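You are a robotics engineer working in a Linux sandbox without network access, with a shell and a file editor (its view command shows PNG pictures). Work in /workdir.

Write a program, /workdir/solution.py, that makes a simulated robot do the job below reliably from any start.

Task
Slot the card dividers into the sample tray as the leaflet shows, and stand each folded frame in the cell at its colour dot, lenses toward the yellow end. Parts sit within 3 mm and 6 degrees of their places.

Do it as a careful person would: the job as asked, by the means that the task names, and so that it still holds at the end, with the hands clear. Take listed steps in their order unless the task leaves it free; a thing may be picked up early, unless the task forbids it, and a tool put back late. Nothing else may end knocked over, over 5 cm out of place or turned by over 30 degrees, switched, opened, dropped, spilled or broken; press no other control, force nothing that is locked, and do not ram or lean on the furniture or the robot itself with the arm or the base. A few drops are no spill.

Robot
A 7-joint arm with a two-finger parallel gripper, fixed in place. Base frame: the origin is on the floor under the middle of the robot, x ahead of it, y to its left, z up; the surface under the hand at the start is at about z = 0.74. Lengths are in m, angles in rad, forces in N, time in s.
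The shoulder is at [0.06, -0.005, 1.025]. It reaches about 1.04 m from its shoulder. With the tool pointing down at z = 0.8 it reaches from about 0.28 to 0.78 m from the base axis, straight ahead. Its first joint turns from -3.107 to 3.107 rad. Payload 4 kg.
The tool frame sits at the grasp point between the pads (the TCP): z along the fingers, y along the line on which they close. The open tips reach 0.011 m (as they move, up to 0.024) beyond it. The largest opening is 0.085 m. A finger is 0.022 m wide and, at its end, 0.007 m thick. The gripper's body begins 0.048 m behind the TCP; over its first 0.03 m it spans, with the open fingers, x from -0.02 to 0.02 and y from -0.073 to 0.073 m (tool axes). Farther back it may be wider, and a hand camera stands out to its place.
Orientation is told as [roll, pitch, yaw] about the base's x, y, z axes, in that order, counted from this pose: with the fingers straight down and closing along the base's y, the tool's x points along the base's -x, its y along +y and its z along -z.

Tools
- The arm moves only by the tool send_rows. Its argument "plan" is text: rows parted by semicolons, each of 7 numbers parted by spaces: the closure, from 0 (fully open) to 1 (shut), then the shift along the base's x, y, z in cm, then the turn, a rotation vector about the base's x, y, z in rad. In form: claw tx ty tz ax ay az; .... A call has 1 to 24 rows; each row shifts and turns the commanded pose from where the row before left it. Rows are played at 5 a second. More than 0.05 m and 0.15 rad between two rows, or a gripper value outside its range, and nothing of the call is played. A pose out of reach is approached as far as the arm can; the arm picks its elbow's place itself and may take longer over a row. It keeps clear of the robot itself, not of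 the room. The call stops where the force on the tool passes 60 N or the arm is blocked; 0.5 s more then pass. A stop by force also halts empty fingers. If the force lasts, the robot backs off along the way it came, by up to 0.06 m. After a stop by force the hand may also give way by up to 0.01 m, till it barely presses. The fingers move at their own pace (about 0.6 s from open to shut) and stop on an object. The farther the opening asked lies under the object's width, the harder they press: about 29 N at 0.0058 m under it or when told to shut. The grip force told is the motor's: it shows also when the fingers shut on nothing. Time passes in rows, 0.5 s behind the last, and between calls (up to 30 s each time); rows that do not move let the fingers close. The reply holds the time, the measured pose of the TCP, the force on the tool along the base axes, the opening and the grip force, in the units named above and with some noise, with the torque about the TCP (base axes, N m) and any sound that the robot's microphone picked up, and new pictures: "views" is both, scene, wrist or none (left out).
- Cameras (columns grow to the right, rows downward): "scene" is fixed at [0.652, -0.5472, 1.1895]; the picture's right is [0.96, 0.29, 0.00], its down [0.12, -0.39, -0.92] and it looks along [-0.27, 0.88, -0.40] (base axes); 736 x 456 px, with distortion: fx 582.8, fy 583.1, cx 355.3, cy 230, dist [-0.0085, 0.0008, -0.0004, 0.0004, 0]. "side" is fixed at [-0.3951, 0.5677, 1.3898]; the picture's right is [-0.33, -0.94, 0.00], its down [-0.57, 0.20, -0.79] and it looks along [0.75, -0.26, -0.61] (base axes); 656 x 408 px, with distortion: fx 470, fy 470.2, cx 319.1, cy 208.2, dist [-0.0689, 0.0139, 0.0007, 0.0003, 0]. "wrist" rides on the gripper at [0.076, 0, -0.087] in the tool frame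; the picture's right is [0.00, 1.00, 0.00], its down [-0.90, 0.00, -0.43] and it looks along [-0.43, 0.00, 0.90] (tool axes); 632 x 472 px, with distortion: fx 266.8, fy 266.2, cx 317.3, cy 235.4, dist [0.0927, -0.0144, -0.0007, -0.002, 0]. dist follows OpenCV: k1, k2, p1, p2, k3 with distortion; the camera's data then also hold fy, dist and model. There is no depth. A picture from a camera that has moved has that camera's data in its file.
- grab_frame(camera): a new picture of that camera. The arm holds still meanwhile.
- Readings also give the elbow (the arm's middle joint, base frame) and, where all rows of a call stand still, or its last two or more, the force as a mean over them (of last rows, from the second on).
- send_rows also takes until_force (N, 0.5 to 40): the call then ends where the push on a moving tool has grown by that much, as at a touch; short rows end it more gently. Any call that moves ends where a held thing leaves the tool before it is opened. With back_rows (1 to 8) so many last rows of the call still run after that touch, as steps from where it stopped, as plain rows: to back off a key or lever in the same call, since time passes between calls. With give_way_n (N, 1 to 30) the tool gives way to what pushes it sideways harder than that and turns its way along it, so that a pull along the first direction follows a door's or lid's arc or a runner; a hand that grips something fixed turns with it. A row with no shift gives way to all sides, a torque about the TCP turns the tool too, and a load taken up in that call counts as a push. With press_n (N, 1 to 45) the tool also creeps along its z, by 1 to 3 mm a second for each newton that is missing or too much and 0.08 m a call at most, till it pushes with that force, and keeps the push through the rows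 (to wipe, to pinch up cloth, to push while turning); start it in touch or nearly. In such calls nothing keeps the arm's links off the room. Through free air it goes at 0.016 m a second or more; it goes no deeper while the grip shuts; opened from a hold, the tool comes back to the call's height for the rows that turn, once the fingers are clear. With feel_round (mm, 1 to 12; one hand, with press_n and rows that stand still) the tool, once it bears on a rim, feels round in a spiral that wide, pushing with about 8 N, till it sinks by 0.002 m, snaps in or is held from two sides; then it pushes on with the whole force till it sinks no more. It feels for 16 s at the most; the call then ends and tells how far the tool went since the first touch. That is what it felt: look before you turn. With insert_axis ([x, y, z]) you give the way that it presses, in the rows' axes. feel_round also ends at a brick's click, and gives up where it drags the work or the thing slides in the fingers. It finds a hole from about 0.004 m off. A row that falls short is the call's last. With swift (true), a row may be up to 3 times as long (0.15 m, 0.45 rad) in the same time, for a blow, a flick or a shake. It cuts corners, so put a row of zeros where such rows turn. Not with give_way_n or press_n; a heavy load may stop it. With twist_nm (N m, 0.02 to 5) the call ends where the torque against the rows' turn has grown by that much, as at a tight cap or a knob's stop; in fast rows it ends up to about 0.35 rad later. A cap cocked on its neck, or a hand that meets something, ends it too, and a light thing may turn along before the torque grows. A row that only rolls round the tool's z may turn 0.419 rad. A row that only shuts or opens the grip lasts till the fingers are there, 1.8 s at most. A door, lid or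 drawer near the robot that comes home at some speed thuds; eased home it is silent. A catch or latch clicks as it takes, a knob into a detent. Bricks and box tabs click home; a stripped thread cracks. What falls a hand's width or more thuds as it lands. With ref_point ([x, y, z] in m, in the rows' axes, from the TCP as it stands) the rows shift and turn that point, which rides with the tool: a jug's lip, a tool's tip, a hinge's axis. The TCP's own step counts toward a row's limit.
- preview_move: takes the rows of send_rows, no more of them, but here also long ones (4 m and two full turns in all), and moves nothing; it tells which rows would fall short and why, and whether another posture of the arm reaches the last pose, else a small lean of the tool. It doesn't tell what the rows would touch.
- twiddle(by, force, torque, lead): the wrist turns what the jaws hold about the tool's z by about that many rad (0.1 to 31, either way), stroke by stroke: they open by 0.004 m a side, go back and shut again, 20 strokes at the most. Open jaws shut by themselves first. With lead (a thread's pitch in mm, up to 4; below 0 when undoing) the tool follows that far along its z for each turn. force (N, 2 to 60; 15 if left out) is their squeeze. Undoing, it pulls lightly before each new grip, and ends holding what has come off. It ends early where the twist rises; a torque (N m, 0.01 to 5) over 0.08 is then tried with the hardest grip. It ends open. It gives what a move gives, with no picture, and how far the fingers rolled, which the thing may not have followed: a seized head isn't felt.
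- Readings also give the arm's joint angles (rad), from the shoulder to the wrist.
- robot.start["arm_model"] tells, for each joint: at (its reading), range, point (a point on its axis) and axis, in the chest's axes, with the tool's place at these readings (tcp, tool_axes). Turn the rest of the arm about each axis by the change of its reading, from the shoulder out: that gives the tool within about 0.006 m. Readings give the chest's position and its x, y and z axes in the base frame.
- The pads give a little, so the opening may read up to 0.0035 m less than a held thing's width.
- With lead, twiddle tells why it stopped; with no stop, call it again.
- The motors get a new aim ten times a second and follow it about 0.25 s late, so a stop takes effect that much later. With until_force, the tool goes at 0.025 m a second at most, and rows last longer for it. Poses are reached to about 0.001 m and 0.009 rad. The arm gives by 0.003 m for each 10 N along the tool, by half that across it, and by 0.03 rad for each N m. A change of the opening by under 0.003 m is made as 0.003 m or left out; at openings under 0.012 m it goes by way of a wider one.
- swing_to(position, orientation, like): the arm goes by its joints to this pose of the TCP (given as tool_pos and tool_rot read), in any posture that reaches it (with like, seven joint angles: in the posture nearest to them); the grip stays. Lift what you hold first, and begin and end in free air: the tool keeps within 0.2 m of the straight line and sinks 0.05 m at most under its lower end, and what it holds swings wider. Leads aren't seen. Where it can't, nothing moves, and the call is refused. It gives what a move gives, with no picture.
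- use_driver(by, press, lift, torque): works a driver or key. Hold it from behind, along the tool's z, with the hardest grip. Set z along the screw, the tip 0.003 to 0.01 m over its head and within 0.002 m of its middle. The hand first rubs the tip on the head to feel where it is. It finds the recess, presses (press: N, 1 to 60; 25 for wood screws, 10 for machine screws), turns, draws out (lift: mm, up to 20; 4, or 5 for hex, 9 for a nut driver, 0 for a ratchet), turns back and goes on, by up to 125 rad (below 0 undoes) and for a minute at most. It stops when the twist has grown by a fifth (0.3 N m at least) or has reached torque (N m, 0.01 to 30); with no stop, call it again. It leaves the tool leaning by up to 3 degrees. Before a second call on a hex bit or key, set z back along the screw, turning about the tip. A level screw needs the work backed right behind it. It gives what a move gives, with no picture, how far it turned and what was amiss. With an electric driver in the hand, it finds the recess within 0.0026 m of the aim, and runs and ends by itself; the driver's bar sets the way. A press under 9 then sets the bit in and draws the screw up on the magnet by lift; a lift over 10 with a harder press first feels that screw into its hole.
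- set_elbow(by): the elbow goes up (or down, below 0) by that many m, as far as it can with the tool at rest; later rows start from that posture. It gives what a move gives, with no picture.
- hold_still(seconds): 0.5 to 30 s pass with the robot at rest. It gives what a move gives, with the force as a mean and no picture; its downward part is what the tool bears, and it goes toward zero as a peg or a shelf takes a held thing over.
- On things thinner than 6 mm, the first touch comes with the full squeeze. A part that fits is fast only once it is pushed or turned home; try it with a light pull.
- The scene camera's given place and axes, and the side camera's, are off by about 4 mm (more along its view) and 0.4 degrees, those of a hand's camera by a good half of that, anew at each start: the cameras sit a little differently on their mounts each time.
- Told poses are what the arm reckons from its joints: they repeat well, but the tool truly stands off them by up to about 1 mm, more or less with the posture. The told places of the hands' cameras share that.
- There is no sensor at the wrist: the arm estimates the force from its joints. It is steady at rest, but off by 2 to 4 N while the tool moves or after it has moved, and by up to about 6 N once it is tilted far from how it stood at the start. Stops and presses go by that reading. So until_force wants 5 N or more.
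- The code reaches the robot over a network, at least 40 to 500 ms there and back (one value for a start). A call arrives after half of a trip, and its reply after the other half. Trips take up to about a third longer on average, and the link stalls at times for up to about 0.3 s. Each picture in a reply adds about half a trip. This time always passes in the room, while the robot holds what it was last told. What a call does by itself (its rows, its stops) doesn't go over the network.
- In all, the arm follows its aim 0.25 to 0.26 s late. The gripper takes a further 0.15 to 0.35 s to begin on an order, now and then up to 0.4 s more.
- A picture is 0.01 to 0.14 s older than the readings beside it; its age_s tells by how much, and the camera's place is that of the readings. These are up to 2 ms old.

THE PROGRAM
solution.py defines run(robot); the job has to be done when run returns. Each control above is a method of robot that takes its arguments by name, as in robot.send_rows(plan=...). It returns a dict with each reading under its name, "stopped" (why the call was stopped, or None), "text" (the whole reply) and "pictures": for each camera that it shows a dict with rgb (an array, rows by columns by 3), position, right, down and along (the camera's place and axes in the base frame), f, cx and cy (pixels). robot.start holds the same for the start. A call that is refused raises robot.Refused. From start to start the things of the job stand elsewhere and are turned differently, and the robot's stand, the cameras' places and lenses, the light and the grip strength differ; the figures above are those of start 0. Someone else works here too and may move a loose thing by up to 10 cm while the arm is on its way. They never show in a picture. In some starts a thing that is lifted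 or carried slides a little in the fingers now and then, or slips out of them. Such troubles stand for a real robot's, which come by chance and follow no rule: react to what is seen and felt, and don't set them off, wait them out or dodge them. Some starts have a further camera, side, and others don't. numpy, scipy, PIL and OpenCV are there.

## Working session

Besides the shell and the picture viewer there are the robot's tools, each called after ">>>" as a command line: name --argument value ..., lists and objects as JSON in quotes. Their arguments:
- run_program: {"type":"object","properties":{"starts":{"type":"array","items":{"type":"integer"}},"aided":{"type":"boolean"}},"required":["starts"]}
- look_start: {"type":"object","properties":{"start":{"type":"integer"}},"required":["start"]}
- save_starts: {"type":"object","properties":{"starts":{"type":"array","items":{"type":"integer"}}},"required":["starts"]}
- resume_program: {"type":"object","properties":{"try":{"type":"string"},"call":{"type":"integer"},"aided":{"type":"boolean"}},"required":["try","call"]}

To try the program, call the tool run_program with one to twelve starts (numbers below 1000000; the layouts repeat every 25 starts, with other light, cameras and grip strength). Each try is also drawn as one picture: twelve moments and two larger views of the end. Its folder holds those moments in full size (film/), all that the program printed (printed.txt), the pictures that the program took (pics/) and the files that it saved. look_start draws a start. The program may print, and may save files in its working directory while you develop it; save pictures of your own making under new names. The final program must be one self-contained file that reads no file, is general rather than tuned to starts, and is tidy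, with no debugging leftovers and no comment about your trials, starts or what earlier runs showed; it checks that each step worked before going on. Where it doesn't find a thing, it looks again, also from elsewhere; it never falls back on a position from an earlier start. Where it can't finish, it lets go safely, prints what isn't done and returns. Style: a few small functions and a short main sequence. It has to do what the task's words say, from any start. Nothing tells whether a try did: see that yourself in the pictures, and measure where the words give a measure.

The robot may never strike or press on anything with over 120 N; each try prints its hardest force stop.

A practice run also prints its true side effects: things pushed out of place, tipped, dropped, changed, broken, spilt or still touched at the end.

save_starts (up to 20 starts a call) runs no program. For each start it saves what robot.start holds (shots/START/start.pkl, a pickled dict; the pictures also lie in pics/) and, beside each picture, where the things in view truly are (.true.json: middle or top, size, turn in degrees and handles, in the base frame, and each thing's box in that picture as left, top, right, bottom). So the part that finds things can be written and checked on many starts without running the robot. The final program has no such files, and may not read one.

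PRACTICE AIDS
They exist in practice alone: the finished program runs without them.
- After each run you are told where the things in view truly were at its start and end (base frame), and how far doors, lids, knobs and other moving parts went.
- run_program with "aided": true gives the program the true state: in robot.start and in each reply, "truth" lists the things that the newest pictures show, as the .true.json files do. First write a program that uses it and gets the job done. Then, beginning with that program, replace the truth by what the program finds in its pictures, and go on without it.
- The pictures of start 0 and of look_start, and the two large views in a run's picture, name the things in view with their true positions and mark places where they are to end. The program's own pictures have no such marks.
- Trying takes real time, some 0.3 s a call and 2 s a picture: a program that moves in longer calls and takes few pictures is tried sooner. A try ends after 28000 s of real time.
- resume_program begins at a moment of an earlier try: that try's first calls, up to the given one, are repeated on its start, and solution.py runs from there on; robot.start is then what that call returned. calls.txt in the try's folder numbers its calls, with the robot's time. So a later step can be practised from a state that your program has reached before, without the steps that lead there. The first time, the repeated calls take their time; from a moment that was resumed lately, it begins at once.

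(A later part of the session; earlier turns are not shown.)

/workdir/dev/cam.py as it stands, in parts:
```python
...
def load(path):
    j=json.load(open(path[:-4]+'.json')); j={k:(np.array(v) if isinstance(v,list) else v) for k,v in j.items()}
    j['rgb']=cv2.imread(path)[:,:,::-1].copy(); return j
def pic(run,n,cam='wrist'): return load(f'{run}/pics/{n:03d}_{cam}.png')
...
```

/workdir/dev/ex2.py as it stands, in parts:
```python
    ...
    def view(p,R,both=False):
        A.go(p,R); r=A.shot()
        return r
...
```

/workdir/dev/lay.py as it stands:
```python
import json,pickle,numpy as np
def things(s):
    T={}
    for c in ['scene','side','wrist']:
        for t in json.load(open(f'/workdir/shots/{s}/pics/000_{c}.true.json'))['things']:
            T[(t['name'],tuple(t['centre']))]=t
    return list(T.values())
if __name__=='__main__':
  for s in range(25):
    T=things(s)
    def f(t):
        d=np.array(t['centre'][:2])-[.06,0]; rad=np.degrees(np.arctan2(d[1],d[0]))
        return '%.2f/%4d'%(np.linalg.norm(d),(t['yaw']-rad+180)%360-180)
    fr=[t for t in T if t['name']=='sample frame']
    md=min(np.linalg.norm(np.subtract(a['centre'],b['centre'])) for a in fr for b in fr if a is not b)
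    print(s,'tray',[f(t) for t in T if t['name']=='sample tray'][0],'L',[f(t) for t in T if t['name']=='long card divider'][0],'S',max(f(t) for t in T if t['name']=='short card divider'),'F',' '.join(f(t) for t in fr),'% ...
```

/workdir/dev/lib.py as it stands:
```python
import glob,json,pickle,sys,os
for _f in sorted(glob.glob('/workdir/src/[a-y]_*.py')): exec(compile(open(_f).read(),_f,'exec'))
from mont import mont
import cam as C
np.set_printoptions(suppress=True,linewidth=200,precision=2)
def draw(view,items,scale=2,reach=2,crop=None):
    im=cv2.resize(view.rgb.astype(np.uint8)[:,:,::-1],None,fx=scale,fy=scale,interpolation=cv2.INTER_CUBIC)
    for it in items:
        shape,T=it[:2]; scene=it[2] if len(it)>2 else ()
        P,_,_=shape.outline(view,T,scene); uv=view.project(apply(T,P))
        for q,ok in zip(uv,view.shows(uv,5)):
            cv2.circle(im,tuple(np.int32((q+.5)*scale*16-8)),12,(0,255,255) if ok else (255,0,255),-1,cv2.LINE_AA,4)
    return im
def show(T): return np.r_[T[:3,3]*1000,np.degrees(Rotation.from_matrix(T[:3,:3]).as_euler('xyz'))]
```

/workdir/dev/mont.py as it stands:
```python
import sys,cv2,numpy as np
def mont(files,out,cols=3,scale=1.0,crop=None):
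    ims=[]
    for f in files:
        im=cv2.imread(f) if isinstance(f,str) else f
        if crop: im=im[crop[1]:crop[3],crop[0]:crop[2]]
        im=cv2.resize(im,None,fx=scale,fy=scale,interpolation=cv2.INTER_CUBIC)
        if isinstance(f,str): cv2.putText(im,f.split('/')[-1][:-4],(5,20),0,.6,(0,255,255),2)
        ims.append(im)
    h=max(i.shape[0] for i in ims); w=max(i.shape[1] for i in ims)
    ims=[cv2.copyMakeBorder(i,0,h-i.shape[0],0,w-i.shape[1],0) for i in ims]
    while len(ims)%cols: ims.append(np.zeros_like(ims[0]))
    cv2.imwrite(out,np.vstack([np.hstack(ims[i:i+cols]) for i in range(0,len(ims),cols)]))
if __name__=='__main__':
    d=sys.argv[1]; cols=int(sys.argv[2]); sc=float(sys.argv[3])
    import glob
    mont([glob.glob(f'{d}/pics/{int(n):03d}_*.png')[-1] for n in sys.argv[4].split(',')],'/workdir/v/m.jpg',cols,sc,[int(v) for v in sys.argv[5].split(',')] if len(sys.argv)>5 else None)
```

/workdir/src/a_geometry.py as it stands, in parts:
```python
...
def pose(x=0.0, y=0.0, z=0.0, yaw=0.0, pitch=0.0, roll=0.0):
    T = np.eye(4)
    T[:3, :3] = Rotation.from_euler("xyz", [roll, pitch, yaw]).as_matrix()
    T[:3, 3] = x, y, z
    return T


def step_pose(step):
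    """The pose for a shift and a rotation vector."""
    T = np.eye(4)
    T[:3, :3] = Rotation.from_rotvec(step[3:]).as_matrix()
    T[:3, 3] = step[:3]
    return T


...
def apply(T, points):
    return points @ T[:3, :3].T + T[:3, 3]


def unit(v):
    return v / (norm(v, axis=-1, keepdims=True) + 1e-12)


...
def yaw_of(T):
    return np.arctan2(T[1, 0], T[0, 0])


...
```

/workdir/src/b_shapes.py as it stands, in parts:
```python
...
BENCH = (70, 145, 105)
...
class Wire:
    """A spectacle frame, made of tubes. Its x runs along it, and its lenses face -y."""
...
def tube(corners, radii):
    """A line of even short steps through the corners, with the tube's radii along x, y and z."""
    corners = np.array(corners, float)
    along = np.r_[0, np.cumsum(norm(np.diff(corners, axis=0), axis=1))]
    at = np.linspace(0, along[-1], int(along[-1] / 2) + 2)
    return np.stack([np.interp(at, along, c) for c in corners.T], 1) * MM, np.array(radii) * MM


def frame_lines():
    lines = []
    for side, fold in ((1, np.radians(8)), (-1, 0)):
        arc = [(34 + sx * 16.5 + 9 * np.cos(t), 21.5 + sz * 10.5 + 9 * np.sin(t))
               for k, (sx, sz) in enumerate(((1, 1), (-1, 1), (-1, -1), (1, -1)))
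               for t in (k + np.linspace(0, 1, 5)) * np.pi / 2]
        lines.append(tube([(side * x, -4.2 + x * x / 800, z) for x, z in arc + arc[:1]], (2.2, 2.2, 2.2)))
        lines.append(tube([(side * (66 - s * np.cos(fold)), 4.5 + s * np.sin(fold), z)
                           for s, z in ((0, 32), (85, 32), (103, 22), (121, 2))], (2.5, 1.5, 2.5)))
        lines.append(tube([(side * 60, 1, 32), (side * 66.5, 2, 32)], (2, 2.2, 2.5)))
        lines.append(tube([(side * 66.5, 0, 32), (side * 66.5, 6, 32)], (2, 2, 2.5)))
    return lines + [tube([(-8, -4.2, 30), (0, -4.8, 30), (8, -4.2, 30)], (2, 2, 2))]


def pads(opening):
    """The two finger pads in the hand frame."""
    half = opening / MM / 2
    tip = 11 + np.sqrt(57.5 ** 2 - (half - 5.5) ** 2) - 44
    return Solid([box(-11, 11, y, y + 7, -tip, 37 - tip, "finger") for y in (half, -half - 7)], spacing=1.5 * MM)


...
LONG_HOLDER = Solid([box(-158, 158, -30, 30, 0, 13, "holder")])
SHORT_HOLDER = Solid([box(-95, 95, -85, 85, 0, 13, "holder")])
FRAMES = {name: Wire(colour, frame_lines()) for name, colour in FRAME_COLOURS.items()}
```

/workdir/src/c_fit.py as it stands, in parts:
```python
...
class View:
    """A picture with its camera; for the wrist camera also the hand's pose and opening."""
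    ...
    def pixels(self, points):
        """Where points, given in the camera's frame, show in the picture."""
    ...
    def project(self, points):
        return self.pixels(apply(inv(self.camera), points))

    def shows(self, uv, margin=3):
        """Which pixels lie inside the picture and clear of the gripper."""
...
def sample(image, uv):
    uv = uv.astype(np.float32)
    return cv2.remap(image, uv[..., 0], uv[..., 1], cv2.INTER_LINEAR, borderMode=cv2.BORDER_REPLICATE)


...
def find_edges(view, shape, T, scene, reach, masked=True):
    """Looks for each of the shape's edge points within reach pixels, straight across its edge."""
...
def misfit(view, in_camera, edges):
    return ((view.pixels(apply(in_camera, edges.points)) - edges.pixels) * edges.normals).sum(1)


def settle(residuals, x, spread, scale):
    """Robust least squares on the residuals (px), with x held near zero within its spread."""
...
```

View /workdir/v/m.jpg

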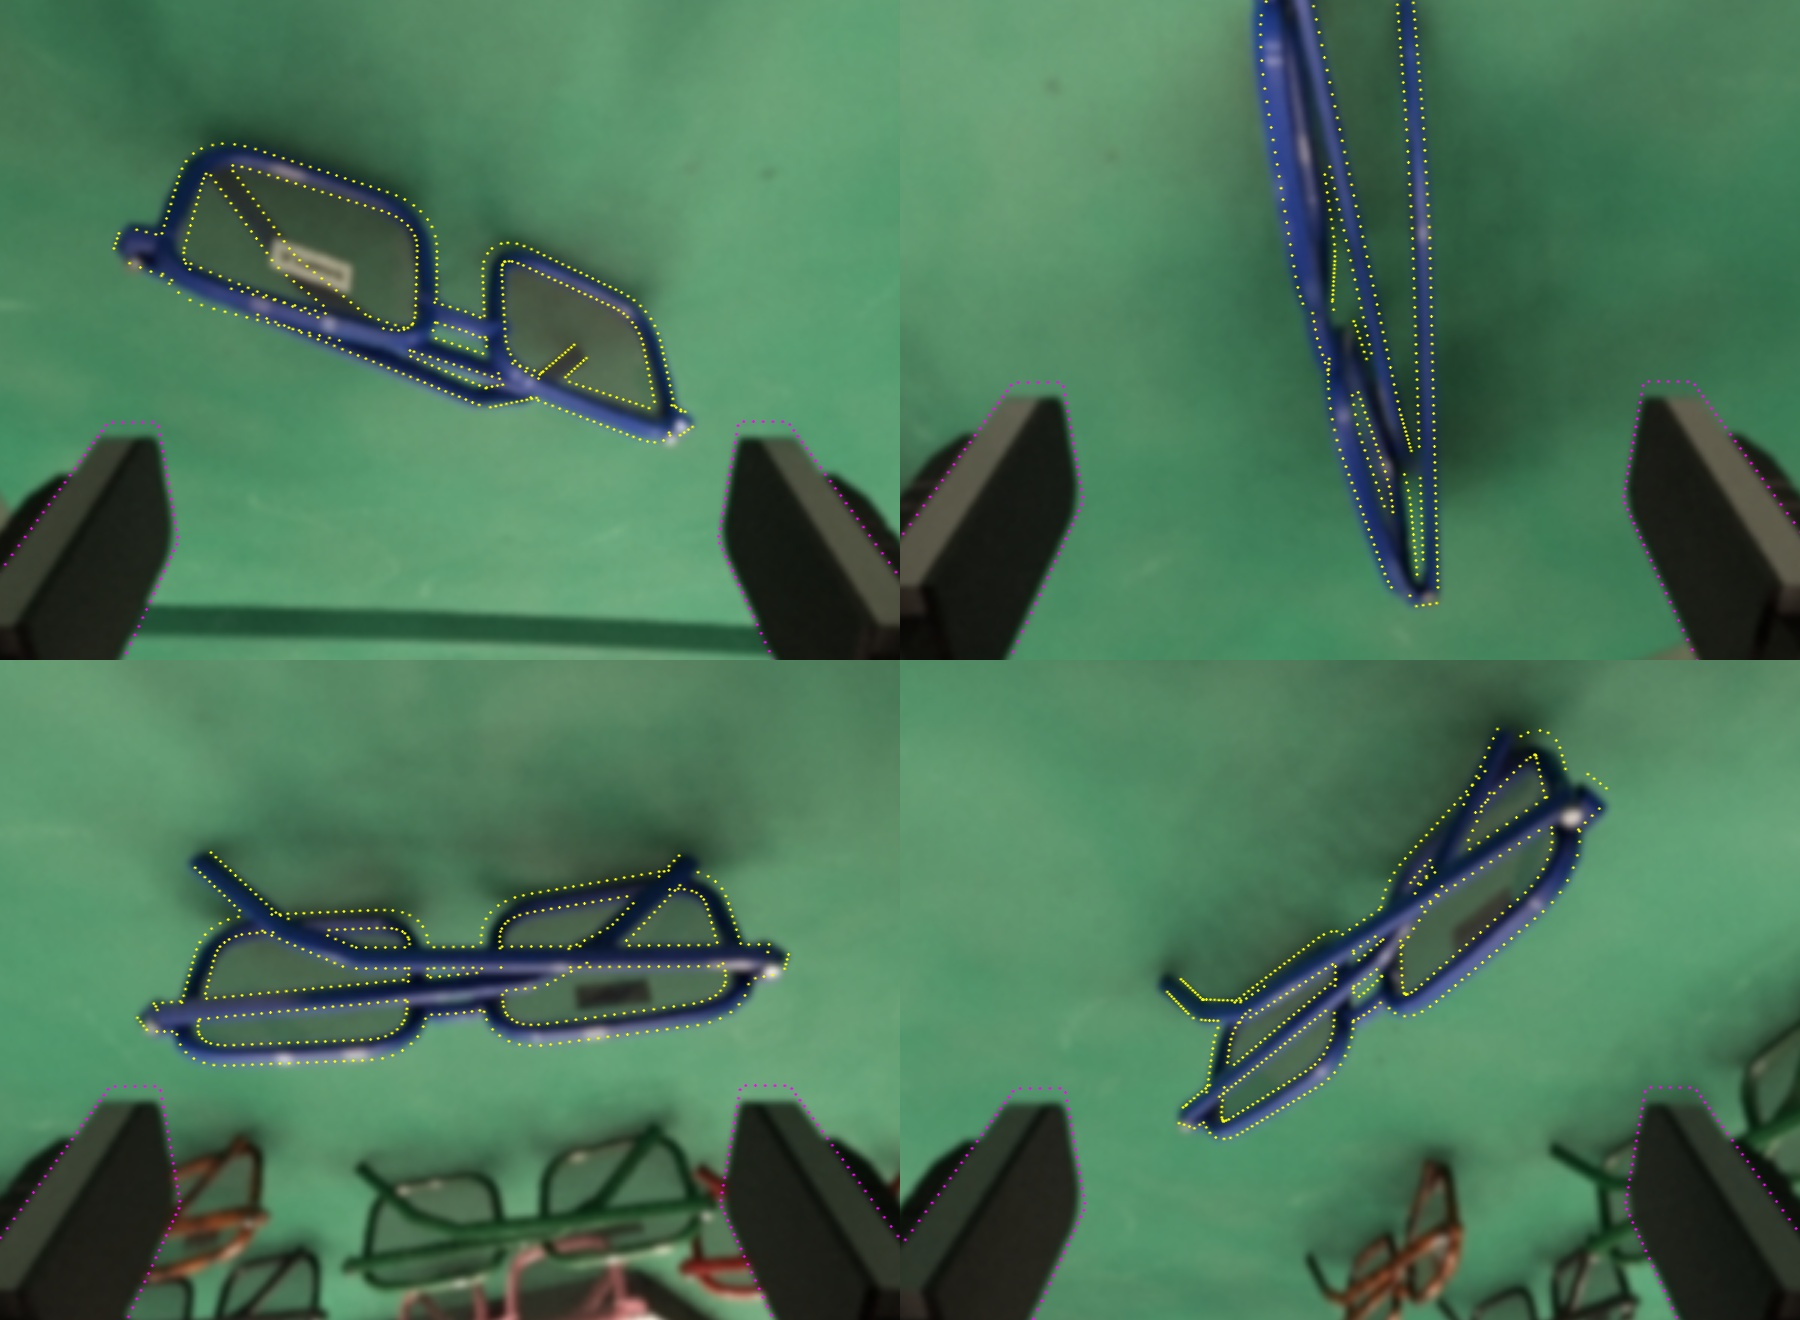

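```bash
cd /workdir/dev; cat > frame_ba.py <<'EOF'
from lib import *
par=dict(cx=34,a=25.5,cz=21.5,b=19.5,r=9,y0=-4.2,c1=0.,c2=4.5,rx=2.2,ry=2.2,px=66,py=4.5,pz=32,s1=85,s2=103,z2=22,s3=121,z3=2,tr=2.5,ty=1.5,bz=30,by=-4.2,bm=-.6,br=2,bry=2,fold=8,ey=1,ex=66.5,ey0=0,lean=0.,z1=32,rot=0.,taper=0.)
names=list(par); g0=np.array(list(par.values()),float)
def tube2(c,r,n):
    c=np.array(c,float); along=np.r_[0,np.cumsum(norm(np.diff(c,axis=0),axis=1))]; at=np.linspace(0,along[-1],n)
    return np.stack([np.interp(at,along,k) for k in c.T],1)*MM,np.array(r)*MM
def lines(g):
    p=type('P',(),dict(zip(names,g))); L=[]
    for side,fold in ((1,np.radians(p.fold)),(-1,0)):
        arc=[(p.cx+sx*(p.a-p.r)+p.r*np.cos(t)+p.taper*sx*sz+p.rot*sz,p.cz+sz*(p.b-p.r)+p.r*np.sin(t)) for k,(sx,sz) in enumerate(((1,1),(-1,1),(-1,-1),(1,-1))) for t in (k+np.linspace(0,1,5))*np.pi/2]
        L.append(tube2([(side*x,p.y0+p.c1*x/60+p.c2*(x/60)**2+p.lean*(z-21.5)/20,z) for x,z in arc+arc[:1]],(p.rx,p.ry,p.rx),84))
        L.append(tube2([(side*(p.px-s*np.cos(fold)),p.py+s*np.sin(fold),z) for s,z in ((0,p.pz),(p.s1,p.z1),(p.s2,p.z2),(p.s3,p.z3))],(p.tr,p.ty,p.tr),68))
        L.append(tube2([(side*60,p.ey,p.pz),(side*p.ex,p.ey+1,p.pz)],(2,2.2,2.5),5))
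        L.append(tube2([(side*p.ex,p.ey0,p.pz),(side*p.ex,6,p.pz)],(2,2,2.5),5))
    return L+[tube2([(-8,p.by,p.bz),(0,p.by+p.bm,p.bz),(8,p.by,p.bz)],(p.br,p.bry,p.br),10)]
T,x,ns=pickle.load(open('ba0.pkl','rb')); M=MOUNT@step_pose(x[6:12]/1000)
V=[View(C.pic('../runs/004_start0',n),M,.085) for n in (76,79,82,84,86,89,91,93,96,98,100,102,105,107,109,112)]
T0=pose(.6115,-.003,.74,np.radians(-158.2)); K=len(V); G=len(g0)
x=np.zeros(6+6*K+G); sp=np.r_[2,2,.5,.1,.1,10,np.tile([.25]*3+[.5]*3,K),[1.5]*G]
for reach in (5,4,3,3,2,2):
    W=Wire(FRAME_COLOURS['blue'],lines(g0+x[-G:])); E=[]
    for k,v in enumerate(V):
        Tk=T0@step_pose(x[:6]/1000)@step_pose(x[6+6*k:12+6*k]/1000)
        e=find_edges(v,W,Tk,(),reach)
        d=e.points[:,None]-W.points[None]; perp=abs((d*W.directions[None]).sum(2))
        i=(perp*100+norm(d,axis=2)).argmin(1); E.append((e,i,unit(e.points-W.points[i])))
    def res(x):
        W=Wire((0,0,0),lines(g0+x[-G:])); out=[]
        for k,(v,(e,i,a)) in enumerate(zip(V,E)):
            Tk=T0@step_pose(x[:6]/1000)@step_pose(x[6+6*k:12+6*k]/1000)
            P=W.points[i]+a*norm(a*W.radii[i],axis=1,keepdims=True)
            out.append(misfit(v,inv(v.camera)@Tk,e._replace(points=P)))
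        return np.concatenate(out)
    x=settle(res,x,sp,reach/4); r=res(x); print(reach,np.median(abs(r)),(abs(r)<1).sum()/sum(e[0].expected for e in E),x[:6])
print({n:round(float(v),2) for n,v in zip(names,g0+x[-G:])})
# pads
V=[View(C.pic('../runs/004_start0',n),M,.085) for n in (76,79,82,84,91,93,96,98,100)]+[View(C.pic('../runs/003_start0',112),M,.0252),View(C.pic('../runs/003_start0',120),M,.0)]
for v in V:
    im=v.rgb[:,:,1]; P=pads(v.opening); x=np.zeros(6)
    for reach in (8,4,2):
        e=find_edges(v,P,v.hand@step_pose(x),(),reach,False); k=e.points[:,2]<(P.boxes[0][0][2]+.016); e=Edges(e.points[k],e.pixels[k],e.normals[k],0)
        x=settle(lambda d:misfit(v,inv(M)@step_pose(d),e),x,np.array([.005]*3+[1e-5]*3),reach/4)
    print(v.opening,x[:3]*1000,np.median(abs(misfit(v,inv(M)@step_pose(x),e))).round(2),len(e.points))
EOF
python3 frame_ba.py
```

```text
5 0.5152775047418476 0.7377358490566037 [-0.51 -0.37  0.23 -0.   -0.02 -0.3 ]
4 0.4639885640016871 0.7698445453294813 [-0.56 -0.33  0.39 -0.   -0.01 -0.88]
3 0.4263962967741767 0.7696690179055887 [-0.57 -0.3   0.43  0.    0.   -1.11]
3 0.416364964575756 0.7742767893521663 [-0.58 -0.3   0.44  0.    0.   -1.21]
2 0.3783953152524505 0.7747723256762267 [-0.58 -0.29  0.43  0.    0.01 -1.19]
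2 0.36934738544763646 0.775112443778111 [-0.58 -0.3   0.44  0.    0.01 -1.26]
{'cx': 34.64, 'a': 25.86, 'cz': 20.92, 'b': 19.07, 'r': 11.58, 'y0': -3.93, 'c1': -1.68, 'c2': 5.37, 'rx': 2.05, 'ry': 2.37, 'px': 67.61, 'py': 5.54, 'pz': 31.83, 's1': 83.93, 's2': 100.17, 'z2': 24.45, 's3': 120.94, 'z3': 4.27, 'tr': 2.26, 'ty': 1.44, 'bz': 30.43, 'by': -4.51, 'bm': -0.98, 'br': 1.62, 'bry': 2.42, 'fold': 7.85, 'ey': -0.11, 'ex': 66.36, 'ey0': 0.01, 'lean': 0.09, 'z1': 31.55, 'rot': -0.01, 'taper': 0.91}
0.085 [ 0.22 -0.1   1.1 ] 0.55 66
0.085 [ 0.2  -0.12  1.06] 0.53 65
0.085 [-0.7  -0.1   1.07] 0.13 59
0.085 [ 0.22 -0.07  1.09] 0.49 66
0.085 [-0.75 -0.15  1.02] 0.13 56
0.085 [ 0.09 -0.14  1.04] 0.59 64
0.085 [-0.69 -0.14  1.05] 0.14 59
0.085 [-0.67 -0.14  1.03] 0.1 58
0.085 [ 0.14 -0.13  1.09] 0.52 65
0.0252 [ 0.73 -0.14  2.71] 0.36 76
0.0 [ 4.77  0.16 -4.06] 1.32 26
```

```bash
cd /workdir/src; python3 - <<'EOF'
s=open('b_shapes.py').read()
a=s.index('def frame_lines'); b=s.index('def pads')
s=s[:a]+'''def frame_lines():
    lines = [tube([(-8, -4.5, 30.4), (0, -5.5, 30.4), (8, -4.5, 30.4)], (1.7, 2.4, 1.7))]
    rim = [(34.6 + sx * (14.3 + 0.9 * sz) + 11.6 * np.cos(t), 21.3 + sz * 7.5 + 11.6 * np.sin(t))
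           for k, (sx, sz) in enumerate(((1, 1), (-1, 1), (-1, -1), (1, -1)))
           for t in (k + np.linspace(0, 1, 5)) * np.pi / 2]
    for side, fold in ((1, np.radians(8)), (-1, 0)):
        temple = [(side * (67.5 - s * np.cos(fold)), 5.5 + s * np.sin(fold), z)
                  for s, z in ((0, 32.1), (84, 32), (100, 24.8), (122, 3.7))]
        lines += [tube([(side * x, -3.9 - x / 36 + x * x / 670, z) for x, z in rim + rim[:1]], (2.1, 2.4, 2.1)),
                  tube(temple, (2.3, 1.45, 2.3)),
                  tube([(side * 60, -0.1, 32), (side * 66.4, 0.9, 32)], (2, 2.2, 2.5)),
                  tube([(side * 66.4, 0, 32), (side * 66.4, 6, 32)], (2, 2, 2.5))]
    return lines


'''+s[b:]
open('b_shapes.py','w').write(s)
EOF
cat > d_spot.py <<'EOF'

# ---------------------------------------------------------------- spotting things from afar

def balanced(view):
    """The picture with light and colour cast evened out, going by the bench's green."""
    r, g, b = view.rgb.transpose(2, 0, 1)
    bench = (g > 1.3 * r) & (g > 1.05 * b) & (g > 60)
    if bench.mean() < 0.02:
        return view.rgb
    return view.rgb * np.float32(BENCH / np.percentile(view.rgb[bench], 60, axis=0))


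def hue_space(rgb):
    """Lightness and two colour ratios, in which the paints lie about evenly apart."""
    r, g, b = np.moveaxis(np.log(np.asarray(rgb, np.float32) + 12), -1, 0)
    return np.stack([0.2 * (r + g + b), r - g, 0.8 * (b - g)], -1)


class Plan:
    """A square grid on the bench, around the place that a view looks at."""

    def __init__(self, view, cell):
        self.view, self.cell = view, cell
        height, forward = view.eye[2] - TABLE, view.camera[:3, 2]
        half = int(min(0.2 + 0.7 * height, 0.45) / cell)
        self.corner = view.eye[:2] + 0.6 * height * forward[:2] / -forward[2] - half * cell
        self.xy = self.corner + cell * np.stack(np.meshgrid(*[np.arange(2 * half + 1)] * 2), -1)

    def layer(self, image, z):
        """The image as it lies on the grid at a height over the bench; zero where it shows nothing."""
        uv = self.view.project(np.insert(self.xy, 2, TABLE + z, -1))
        return sample(image, uv).reshape(*uv.shape[:2], -1) * self.view.shows(uv)[..., None]

    def peaks(self, layers, stencil, turns, count, apart):
        """The poses at which the turned stencil answers best, as (score, pose)."""
        half = len(stencil) // 2
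        padded = cv2.copyMakeBorder(np.float32(layers), half, half, half, half, cv2.BORDER_CONSTANT)
        best, yaw = np.full(layers.shape[:2], -np.inf, np.float32), np.zeros(layers.shape[:2])
        for turn in turns:
            matrix = cv2.getRotationMatrix2D((half, half), -np.degrees(turn), 1)
            score = cv2.matchTemplate(padded, cv2.warpAffine(stencil, matrix, stencil.shape[:2]), cv2.TM_CCORR)
            yaw[score > best] = turn
            best = np.maximum(best, score)
        found = []
        for _ in range(count):
            at = np.unravel_index(best.argmax(), best.shape)
            found.append((best[at], pose(*self.xy[at], TABLE, yaw[at])))
            best[norm(self.xy - self.xy[at], axis=2) < apart] = -np.inf
        return found


def stencil_grid(radius, cell):
    half = int(radius / cell) + 1
    return cell * np.stack(np.meshgrid(*[np.arange(-half, half + 1)] * 2), -1)


def within(xy, low, high):
    return ((xy >= np.multiply(low, MM)) & (xy <= np.multiply(high, MM))).all(-1)


def spot_tray(view):
    """The likeliest place of the tray: a pale floor with one yellow end, on green."""
    plan, colours = Plan(view, 4 * MM), hue_space(balanced(view))
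    light, red, blue = colours.transpose(2, 0, 1)
    maps = np.dstack([(light > 3.05) & (abs(red) < 0.25) & (blue > -0.3), (light > 2.85) & (red > 0) & (blue < -0.33),
                      red < -0.35, light < 2.75])
    xy = stencil_grid(0.21, plan.cell)
    outer = within(xy, (-160, -103), (152, 89))
    parts = [within(xy, (-135, -75), (135, 75)), within(xy, (-160, -103), (-148, 89)),
             within(xy, (-176, -119), (168, 105)) & ~within(xy, (-164, -107), (156, 93)),
             outer & (xy[..., 0] > -0.14) & ~within(xy, (-160, -103), (144, 81))]
    stencil = np.dstack([weight * part / part.sum() for weight, part in zip((0.3, 0.35, 0.2, 0.15), parts)])
    return plan.peaks(plan.layer(np.float32(maps), 17 * MM), np.float32(stencil), np.radians(range(0, 360, 4)), 1, 0)


def spot_holder(view, holder, slots):
    """The likeliest place of a holder: a grey plate of its size on green, maybe with cards in its slots."""
    plan, colours = Plan(view, 3 * MM), hue_space(balanced(view))
    light, red, blue = colours.transpose(2, 0, 1)
    card = (red > 0.15) & (blue < -0.25)
    grey = (abs(red) < 0.25) & (blue > -0.25) & (light > 2.5) & (light < 3.15)
    layers = np.dstack([plan.layer(np.float32(np.dstack([grey | card, red < -0.35])), 13 * MM),
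                        plan.layer(np.float32(card), 26 * MM)])
    size = holder.boxes[0][1][:2] / MM
    xy = stencil_grid(norm(size + 18) * MM, plan.cell)
    plate, ring = within(xy, -size, size), within(xy, -size - 18, size + 18) & ~within(xy, -size - 4, size + 4)
    cards = plate & (abs(xy[..., 1:] - slots).min(-1) < 4 * MM)
    parts = [0.5 * plate / plate.sum(), 0.4 * ring / ring.sum(), 0.25 * (cards / cards.sum() - plate / plate.sum())]
    return plan.peaks(layers, np.float32(np.dstack(parts)), np.radians(range(0, 180, 3)), 1, 0)


def thin_things(view):
    """How much each pixel stands out from the bench or the tray's floor around it."""
    rgb = balanced(view)
    size = 2 * int(0.017 * view.focal / (view.eye[2] - TABLE)) + 9
    around = cv2.medianBlur(np.uint8(np.clip(rgb, 0, 255)), size)
    light, red, _ = hue_space(around).transpose(2, 0, 1)
    ground = (red < -0.3) | (light > 3.05)
    return np.float32(np.clip(norm(rgb - around, axis=2) / 40 - 0.15, 0, 1) * ground)


def spot_frames(view, count=12):
    """Places where thin lines stand as a frame's do, either way round."""
    plan, thin = Plan(view, 2 * MM), thin_things(view)
    xy, points = stencil_grid(0.08, plan.cell), FRAMES["black"].points
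    heights, parts = (3 * MM, 32 * MM, 40 * MM), []
    for z in heights:
        line = points[abs(points[:, 2] - z) < 2.5 * MM, :2]
        gap = norm(xy[..., None, :] - line, axis=-1).min(-1)
        on, off = np.exp(-(gap / (2 * MM)) ** 2), np.exp(-(gap / (10 * MM)) ** 2)
        parts.append((on / on.sum() - 0.8 * off / off.sum()) / 1.5)
    layers = np.dstack([plan.layer(thin, z) for z in heights])
    return plan.peaks(layers, np.float32(np.dstack(parts)), np.radians(range(0, 360, 4)), count, 0.025)


def colour_of(view, T):
    """The mean colour along a frame's tubes."""
    uv = view.project(apply(T, FRAMES["black"].points))
    uv = uv[view.shows(uv)]
    return np.median(sample(balanced(view), uv[None])[0], axis=0) if len(uv) else np.array(BENCH)

EOF
cd ../dev; cat > t_spot.py <<'EOF'
from lib import *
from lay import things
import time
def TP(t): return pose(*t['centre'][:2],TABLE,np.radians(t['yaw']))
def err(T,G,sym=2*np.pi):
    d=inv(G)@T; return norm(d[:2,3])*1000,np.degrees((yaw_of(d)+sym/2)%sym-sym/2)
if __name__=='__main__':
  for s in range(25):
    d=pickle.load(open(f'../shots/{s}/start.pkl','rb')); v=View(d['pictures']['wrist'],MOUNT,.085); TT=things(s)
    t0=time.time(); out=f'{s}: '
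    G=TP([t for t in TT if t['name']=='sample tray'][0])@pose(.004,.007)
    sc,T=spot_tray(v)[0]; out+='tray %.2f (%.0f,%.0f) '%(sc,*err(T,G))
    for nm,H,sl in (('long',LONG_HOLDER,np.array([-.019,.019])),('short',SHORT_HOLDER,(np.arange(5)-2)*.036)):
        c=[t for t in TT if t['name']==nm+' card divider']; G=pose(*np.mean([t['centre'][:2] for t in c],0),TABLE,np.radians(c[0]['yaw']))
        sc,T=spot_holder(v,H,sl)[0]; out+=nm+' %.2f (%.0f,%.0f) '%(sc,*err(T,G,np.pi))
    t1=time.time()
    F=[TP(t) for t in TT if t['name']=='sample frame']
    vis=[v.shows(v.project(apply(G,FRAMES['red'].points))).mean() for G in F]
    out+='| vis %d '%sum(x>.8 for x in vis)
    for sc,T in spot_frames(v,8):
        e=[err(T,G) for G in F]; i=np.argmin([x[0] for x in e])
        out+=' %.2f[%d %.0f,%.0f]'%(sc,i,*e[i]) if e[i][0]<30 else ' %.2f-'%sc
    print(out,'%.1f %.1f'%(t1-t0,time.time()-t1))
EOF
python3 t_spot.py
```

```text
0: tray 0.54 (10,-2) long 0.55 (286,89) short 0.49 (440,-75) | vis 5  0.66[0 3,1] 0.59- 0.59- 0.59- 0.57- 0.57- 0.53- 0.52- 2.5 3.6
1: tray 0.55 (10,2) long 0.75 (2,0) short 0.44 (316,44) | vis 2  0.71[0 6,1] 0.71- 0.69- 0.69- 0.68[4 4,2] 0.67- 0.67- 0.66- 2.6 3.6
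2: tray 0.44 (23,179) long 0.86 (4,-1) short 0.47 (257,88) | vis 4  0.76[3 5,1] 0.76- 0.74- 0.73- 0.72- 0.71- 0.68- 0.67[2 5,3] 2.5 3.6
3: tray 0.25 (220,-5) long 0.49 (220,-2) short 0.42 (651,-61) | vis 5  0.82[1 5,-2] 0.68[1 21,2] 0.67[2 5,1] 0.62[1 30,-6] 0.59[3 1,-1] 0.54- 0.51[5 6,-0] 0.48- 2.3 3.4
4: tray 0.54 (8,-2) long 0.66 (272,-4) short 0.74 (366,-21) | vis 1  0.59[1 6,-0] 0.54[5 15,-1] 0.52- 0.51- 0.49- 0.49- 0.49- 0.48- 2.2 3.3
5: tray 0.28 (196,-13) long 0.60 (402,-3) short 0.45 (760,81) | vis 6  0.85[0 2,0] 0.74[3 2,0] 0.62[2 6,2] 0.55[4 10,5] 0.55- 0.53- 0.53- 0.53[5 6,1] 2.3 3.3
6: tray 0.41 (7,-1) long 0.48 (353,-77) short 0.43 (577,66) | vis 4  0.74[1 2,-1] 0.72- 0.68- 0.63- 0.62- 0.62- 0.62[0 3,1] 0.60[1 24,171] 2.3 3.5
7: tray 0.60 (6,1) long 0.74 (2,-1) short 0.70 (386,-14) | vis 0  0.67- 0.66- 0.65- 0.64- 0.63- 0.61- 0.61[1 6,2] 0.59- 2.5 3.6
8: tray 0.80 (10,-0) long 0.83 (4,-1) short 0.92 (6,1) | vis 0  0.80- 0.79- 0.69- 0.61- 0.60- 0.60- 0.59- 0.58- 2.4 3.5
9: tray 0.45 (8,-2) long 0.55 (291,-85) short 0.74 (387,-6) | vis 5  0.80[1 2,-1] 0.78[0 4,0] 0.75[2 2,-0] 0.74- 0.72- 0.70[4 2,-1] 0.70- 0.64- 2.5 3.5
10: tray 0.84 (1,0) long 0.81 (3,1) short 0.70 (37,1) | vis 2  0.70- 0.68- 0.65- 0.61- 0.61[5 2,-1] 0.61- 0.60- 0.59- 2.5 3.5
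11: tray 0.72 (6,-1) long 0.74 (2,0) short 0.80 (5,0) | vis 1  0.69- 0.68- 0.66- 0.66- 0.66- 0.65- 0.63- 0.61- 2.4 3.6
12: tray 0.57 (2,-0) long 0.61 (170,0) short 0.75 (1,2) | vis 0  0.74- 0.73- 0.72- 0.71- 0.69- 0.68- 0.63- 0.60- 2.6 3.7
13: tray 0.50 (10,-1) long 0.56 (341,-74) short 0.69 (419,13) | vis 5  0.83[4 7,-1] 0.80[0 7,1] 0.64[4 20,167] 0.61- 0.60- 0.60- 0.58[4 30,-5] 0.56- 2.6 3.5
14: tray 0.50 (13,-2) long 0.67 (122,2) short 0.81 (1,0) | vis 0  0.71- 0.70- 0.70- 0.69- 0.69- 0.66- 0.58- 0.58- 2.4 3.6
15: tray 0.46 (16,2) long 0.64 (129,1) short 0.73 (4,1) | vis 0  0.72- 0.64- 0.64- 0.63- 0.62- 0.61- 0.60- 0.59- 2.6 3.7
16: tray 0.60 (7,2) long 0.79 (3,0) short 0.61 (3,0) | vis 1  0.72[4 9,3] 0.61- 0.60- 0.59- 0.58- 0.57- 0.57- 0.56- 2.5 3.5
17: tray 0.52 (3,-1) long 0.56 (106,2) short 0.49 (357,20) | vis 4  0.77[2 2,0] 0.74- 0.72- 0.72- 0.70- 0.68- 0.67- 0.66- 2.5 3.5
18: tray 0.39 (36,-180) long 0.59 (162,-1) short 0.54 (236,-72) | vis 0  0.74- 0.73- 0.72- 0.66- 0.61- 0.52- 0.51- 0.50- 2.5 3.5
19: tray 0.29 (279,-162) long 0.68 (2,-1) short 0.48 (281,74) | vis 3  0.80[4 3,0] 0.75[5 3,1] 0.74[1 2,-2] 0.71- 0.67- 0.66- 0.62- 0.61- 2.5 3.7
20: tray 0.36 (80,-90) long 0.47 (214,1) short 0.43 (587,70) | vis 4  0.84[1 2,1] 0.71- 0.70- 0.67- 0.65[1 27,-3] 0.62- 0.62[3 2,2] 0.62- 2.6 3.6
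21: tray 0.55 (13,-1) long 0.61 (120,2) short 0.70 (7,1) | vis 0  0.67- 0.65- 0.64- 0.64- 0.62- 0.61- 0.61- 0.58- 2.6 3.6
22: tray 0.58 (6,-2) long 0.57 (151,0) short 0.54 (344,-8) | vis 2  0.75- 0.61- 0.60- 0.60[5 8,2] 0.54- 0.54[2 4,178] 0.52- 0.51- 2.4 3.6
23: tray 0.45 (28,-180) long 0.69 (7,0) short 0.56 (372,88) | vis 0  0.76- 0.75- 0.75- 0.73- 0.73- 0.70- 0.69- 0.67- 2.3 3.4
24: tray 0.48 (6,-2) long 0.60 (152,-1) short 0.47 (525,88) | vis 3  0.80- 0.71- 0.68[0 2,0] 0.63- 0.63- 0.61[2 10,3] 0.58- 0.55- 2.2 3.3
```

```bash
cd /workdir; ls; ls src dev; wc -l src/* dev/*.py; cat src/a_geometry.py src/b_shapes.py
```

```text
dev
pics
runs
shots
solution.py
src
start0
v
dev:
ba0.pkl
base.py
cam.py
ex1.py
ex2.py
frame_ba.py
geo.py
lay.py
lib.py
mont.py
t_spot.py
tray_ba.py
tray_ba2.py

src:
a_geometry.py
b_shapes.py
c_fit.py
d_spot.py
   62 src/a_geometry.py
  138 src/b_shapes.py
  126 src/c_fit.py
  121 src/d_spot.py
   30 dev/base.py
   30 dev/cam.py
   62 dev/ex1.py
   44 dev/ex2.py
   43 dev/frame_ba.py
   61 dev/geo.py
   16 dev/lay.py
   14 dev/lib.py
   17 dev/mont.py
   23 dev/t_spot.py
   73 dev/tray_ba.py
   43 dev/tray_ba2.py
  903 total
"""Slots the card dividers into the sample tray and stands each frame in the cell at its dot.

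Things are found by fitting shape models to the wrist camera's pictures. Poses are 4 x 4
matrices in the base frame. The "hand" frame is the tool frame with z up: the fingers close
along its y, and the camera sits on its -x side.
"""
from collections import namedtuple

import cv2
import numpy as np
from numpy.linalg import inv, norm
from scipy.optimize import linear_sum_assignment
from scipy.spatial.transform import Rotation

MM = 0.001
TABLE = 0.74


# ---------------------------------------------------------------- poses

def pose(x=0.0, y=0.0, z=0.0, yaw=0.0, pitch=0.0, roll=0.0):
    T = np.eye(4)
    T[:3, :3] = Rotation.from_euler("xyz", [roll, pitch, yaw]).as_matrix()
    T[:3, 3] = x, y, z
    return T


def step_pose(step):
    """The pose for a shift and a rotation vector."""
    T = np.eye(4)
    T[:3, :3] = Rotation.from_rotvec(step[3:]).as_matrix()
    T[:3, 3] = step[:3]
    return T


def pose_step(T):
    return np.r_[T[:3, 3], Rotation.from_matrix(T[:3, :3]).as_rotvec()]


def apply(T, points):
    return points @ T[:3, :3].T + T[:3, 3]


def unit(v):
    return v / (norm(v, axis=-1, keepdims=True) + 1e-12)


def wrap(angle):
    return (angle + np.pi) % (2 * np.pi) - np.pi


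def yaw_of(T):
    return np.arctan2(T[1, 0], T[0, 0])


def raised(T, by):
    return pose(z=by) @ T


HALF_TURN = pose(yaw=np.pi)
MOUNT = pose(-0.0757, 0, 0.0864, pitch=-0.4454) @ pose(yaw=np.pi / 2, roll=np.pi)


# ---------------------------------------------------------------- shapes (sizes in mm)

BENCH = (70, 145, 105)
PAINT = {  # colour of the top and of the sides
    "wall": ((95, 90, 85), (35, 32, 30)), "yellow": ((250, 210, 85), (170, 120, 25)),
    "felt": ((215, 205, 190),) * 2, "label": ((245, 240, 230),) * 2,
    "card": ((215, 160, 85), (115, 75, 28)), "holder": ((140, 133, 130), (55, 60, 58)),
    "finger": ((35, 35, 33),) * 2}
FRAME_COLOURS = {"black": (35, 40, 38), "red": (150, 35, 30), "brown": (115, 65, 35),
                 "blue": (35, 55, 130), "pink": (215, 140, 150), "green": (35, 85, 50)}
DOT_COLOURS = {"black": (95, 90, 88), "red": (225, 95, 85), "brown": (155, 110, 85),
               "blue": (110, 135, 200), "pink": (245, 180, 195), "green": (115, 180, 115)}
PITCH = 49.7 * MM       # from cell to cell
RAIL = 75 * MM          # from the tray's middle to a long divider
FLOOR = 4 * MM          # of the tray, and of the holders' slots
CARD_HEIGHT = 28 * MM
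TIP = 24 * MM           # of nearly shut fingers, below the TCP


def box(x0, x1, y0, y1, z0, z1, paint):
    return np.array([x0, y0, z0]) * MM, np.array([x1, y1, z1]) * MM, paint


def box_edges(boxes, spacing):
    """Points along the edges of boxes, and the edges' directions."""
    points, directions = [], []
    for low, high, _ in boxes:
        for axis in np.flatnonzero(high - low > 1.5 * MM):
            n = int((high - low)[axis] / spacing) + 1
            for corner in ((0, 0), (0, 1), (1, 0), (1, 1)):
                share = np.insert(np.tile(np.array(corner, float), (n, 1)), axis, (np.arange(n) + 0.5) / n, 1)
                points.append(low + share * (high - low))
                directions.append(np.tile(np.eye(3)[axis], (n, 1)))
    return np.vstack(points), np.vstack(directions)


class Solid:
    """A thing made of painted boxes, with round dots on it."""

    def __init__(self, boxes, dots=(), spacing=4 * MM):
        self.boxes, self.dots = boxes, np.reshape(dots, (-1, 3))
        self.points, self.directions = box_edges(boxes, spacing)

    def outline(self, view, T, scene):
        """Edge points in sight (own frame), the way across each (base frame) and the step in colour."""
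        rays = apply(T, self.points) - view.eye
        across = unit(np.cross(rays, self.directions @ T[:3, :3].T))
        probes = [cast(view, unit(rays) + across * px / view.focal, [(self, T), *scene])
                  for px in (-2, -0.3, 0.3, 2)]
        (_, far_a), (depth_a, a), (depth_b, b), (_, far_b) = probes
        keep = (abs(np.minimum(depth_a, depth_b) - norm(rays, axis=1)) < 2 * MM) & (norm(b - a, axis=1) > 70)
        keep &= (far_a == a).all(1) & (far_b == b).all(1)
        ring = np.array([[np.cos(t), np.sin(t), 0] for t in np.arange(12) * np.pi / 6])
        rims = (self.dots[:, None] + 6 * MM * ring).reshape(-1, 3)
        outward = np.tile(ring, (len(self.dots), 1)) @ T[:3, :3].T
        sight = apply(T, rims) - view.eye
        clear = cast(view, unit(sight), scene)[0] > norm(sight, axis=1)
        tangent = np.cross(T[:3, 2], outward)
        return (np.vstack([self.points[keep], rims[clear]]),
                np.vstack([across[keep], unit(np.cross(tangent, -sight))[clear]]),
                np.vstack([(b - a)[keep], np.full((clear.sum(), 3), 90.0)]))


class Wire:
    """A spectacle frame, made of tubes. Its x runs along it, and its lenses face -y."""
    boxes = ()

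    def __init__(self, colour, lines):
        self.colour = np.array(colour, float)
        self.lines = lines
        self.points = np.vstack([(p[1:] + p[:-1]) / 2 for p, _ in lines])
        self.directions = np.vstack([unit(p[1:] - p[:-1]) for p, _ in lines])
        self.radii = np.vstack([np.tile(r, (len(p) - 1, 1)) for p, r in lines])

    def outline(self, view, T, scene):
        sight = apply(inv(T), view.eye) - self.points
        across = np.cross(sight, self.directions)
        slanted = np.tile(norm(across, axis=1) > 0.4 * norm(sight, axis=1), 2)
        across = unit(across)
        half = norm(across * self.radii, axis=1, keepdims=True)
        points = np.vstack([self.points + half * across, self.points - half * across])
        outward = np.vstack([across, -across]) @ T[:3, :3].T
        rays = apply(T, points) - view.eye
        beside = unit(rays) + outward * 2 / view.focal
        depth, behind = cast(view, beside, scene)
        keep = slanted & (depth > norm(rays, axis=1)) & ~self.covers(view, T, beside)
        keep &= norm(behind - self.colour, axis=1) > 50
        return points[keep], outward[keep], (behind - self.colour)[keep]

    def covers(self, view, T, rays):
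        """Which of the rays from the camera meet a tube."""
        rays, centres = unit(rays @ T[:3, :3]), self.points - apply(inv(T), view.eye)
        miss = centres[None] - (rays @ centres.T)[..., None] * rays[:, None]
        return (norm(miss / self.radii, axis=2) < 1).any(1)


def tube(corners, radii):
    """A line of even short steps through the corners, with the tube's radii along x, y and z."""
    corners = np.array(corners, float)
    along = np.r_[0, np.cumsum(norm(np.diff(corners, axis=0), axis=1))]
    at = np.linspace(0, along[-1], int(along[-1] / 2) + 2)
    return np.stack([np.interp(at, along, c) for c in corners.T], 1) * MM, np.array(radii) * MM


def frame_lines():
    lines = [tube([(-8, -4.5, 30.4), (0, -5.5, 30.4), (8, -4.5, 30.4)], (1.7, 2.4, 1.7))]
    rim = [(34.6 + sx * (14.3 + 0.9 * sz) + 11.6 * np.cos(t), 21.3 + sz * 7.5 + 11.6 * np.sin(t))
           for k, (sx, sz) in enumerate(((1, 1), (-1, 1), (-1, -1), (1, -1)))
           for t in (k + np.linspace(0, 1, 5)) * np.pi / 2]
    for side, fold in ((1, np.radians(8)), (-1, 0)):
        temple = [(side * (67.5 - s * np.cos(fold)), 5.5 + s * np.sin(fold), z)
                  for s, z in ((0, 32.1), (84, 32), (100, 24.8), (122, 3.7))]
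        lines += [tube([(side * x, -3.9 - x / 36 + x * x / 670, z) for x, z in rim + rim[:1]], (2.1, 2.4, 2.1)),
                  tube(temple, (2.3, 1.45, 2.3)),
                  tube([(side * 60, -0.1, 32), (side * 66.4, 0.9, 32)], (2, 2.2, 2.5)),
                  tube([(side * 66.4, 0, 32), (side * 66.4, 6, 32)], (2, 2, 2.5))]
    return lines


def pads(opening):
    """The two finger pads in the hand frame."""
    half = opening / MM / 2
    tip = 11 + np.sqrt(57.5 ** 2 - (half - 5.5) ** 2) - 44
    return Solid([box(-11, 11, y, y + 7, -tip, 37 - tip, "finger") for y in (half, -half - 7)], spacing=1.5 * MM)


TRAY = Solid([box(-148, 148, -85, 85, 0, 4, "felt"), box(-159.6, -147.7, -102.8, 89.2, 0, 20, "yellow"),
              box(148, 152, -103, 89, 0, 20, "wall"), box(-148, 148, 85, 89, 0, 20, "wall"),
              box(-148, 148, -103, -85, 0, 20, "wall"), box(-143.8, 143.8, -101.6, -86.2, 20, 20.1, "label")],
             [((i - 2.5) * PITCH, -93.9 * MM, 20.1 * MM) for i in range(6)])
NOTCHES = np.r_[-147 - 1.6, (np.arange(5) - 2) * PITCH / MM, 147 + 1.6]
LONG_CARD = Solid([box(a + 1.6, b - 1.6, -1, 1, 0, 28, "card") for a, b in zip(NOTCHES, NOTCHES[1:])], spacing=2 * MM)
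SHORT_CARD = Solid([box(-84, 84, -1, 1, 0, 28, "card")], spacing=2 * MM)
LONG_HOLDER = Solid([box(-158, 158, -30, 30, 0, 13, "holder")])
SHORT_HOLDER = Solid([box(-95, 95, -85, 85, 0, 13, "holder")])
FRAMES = {name: Wire(colour, frame_lines()) for name, colour in FRAME_COLOURS.items()}
```

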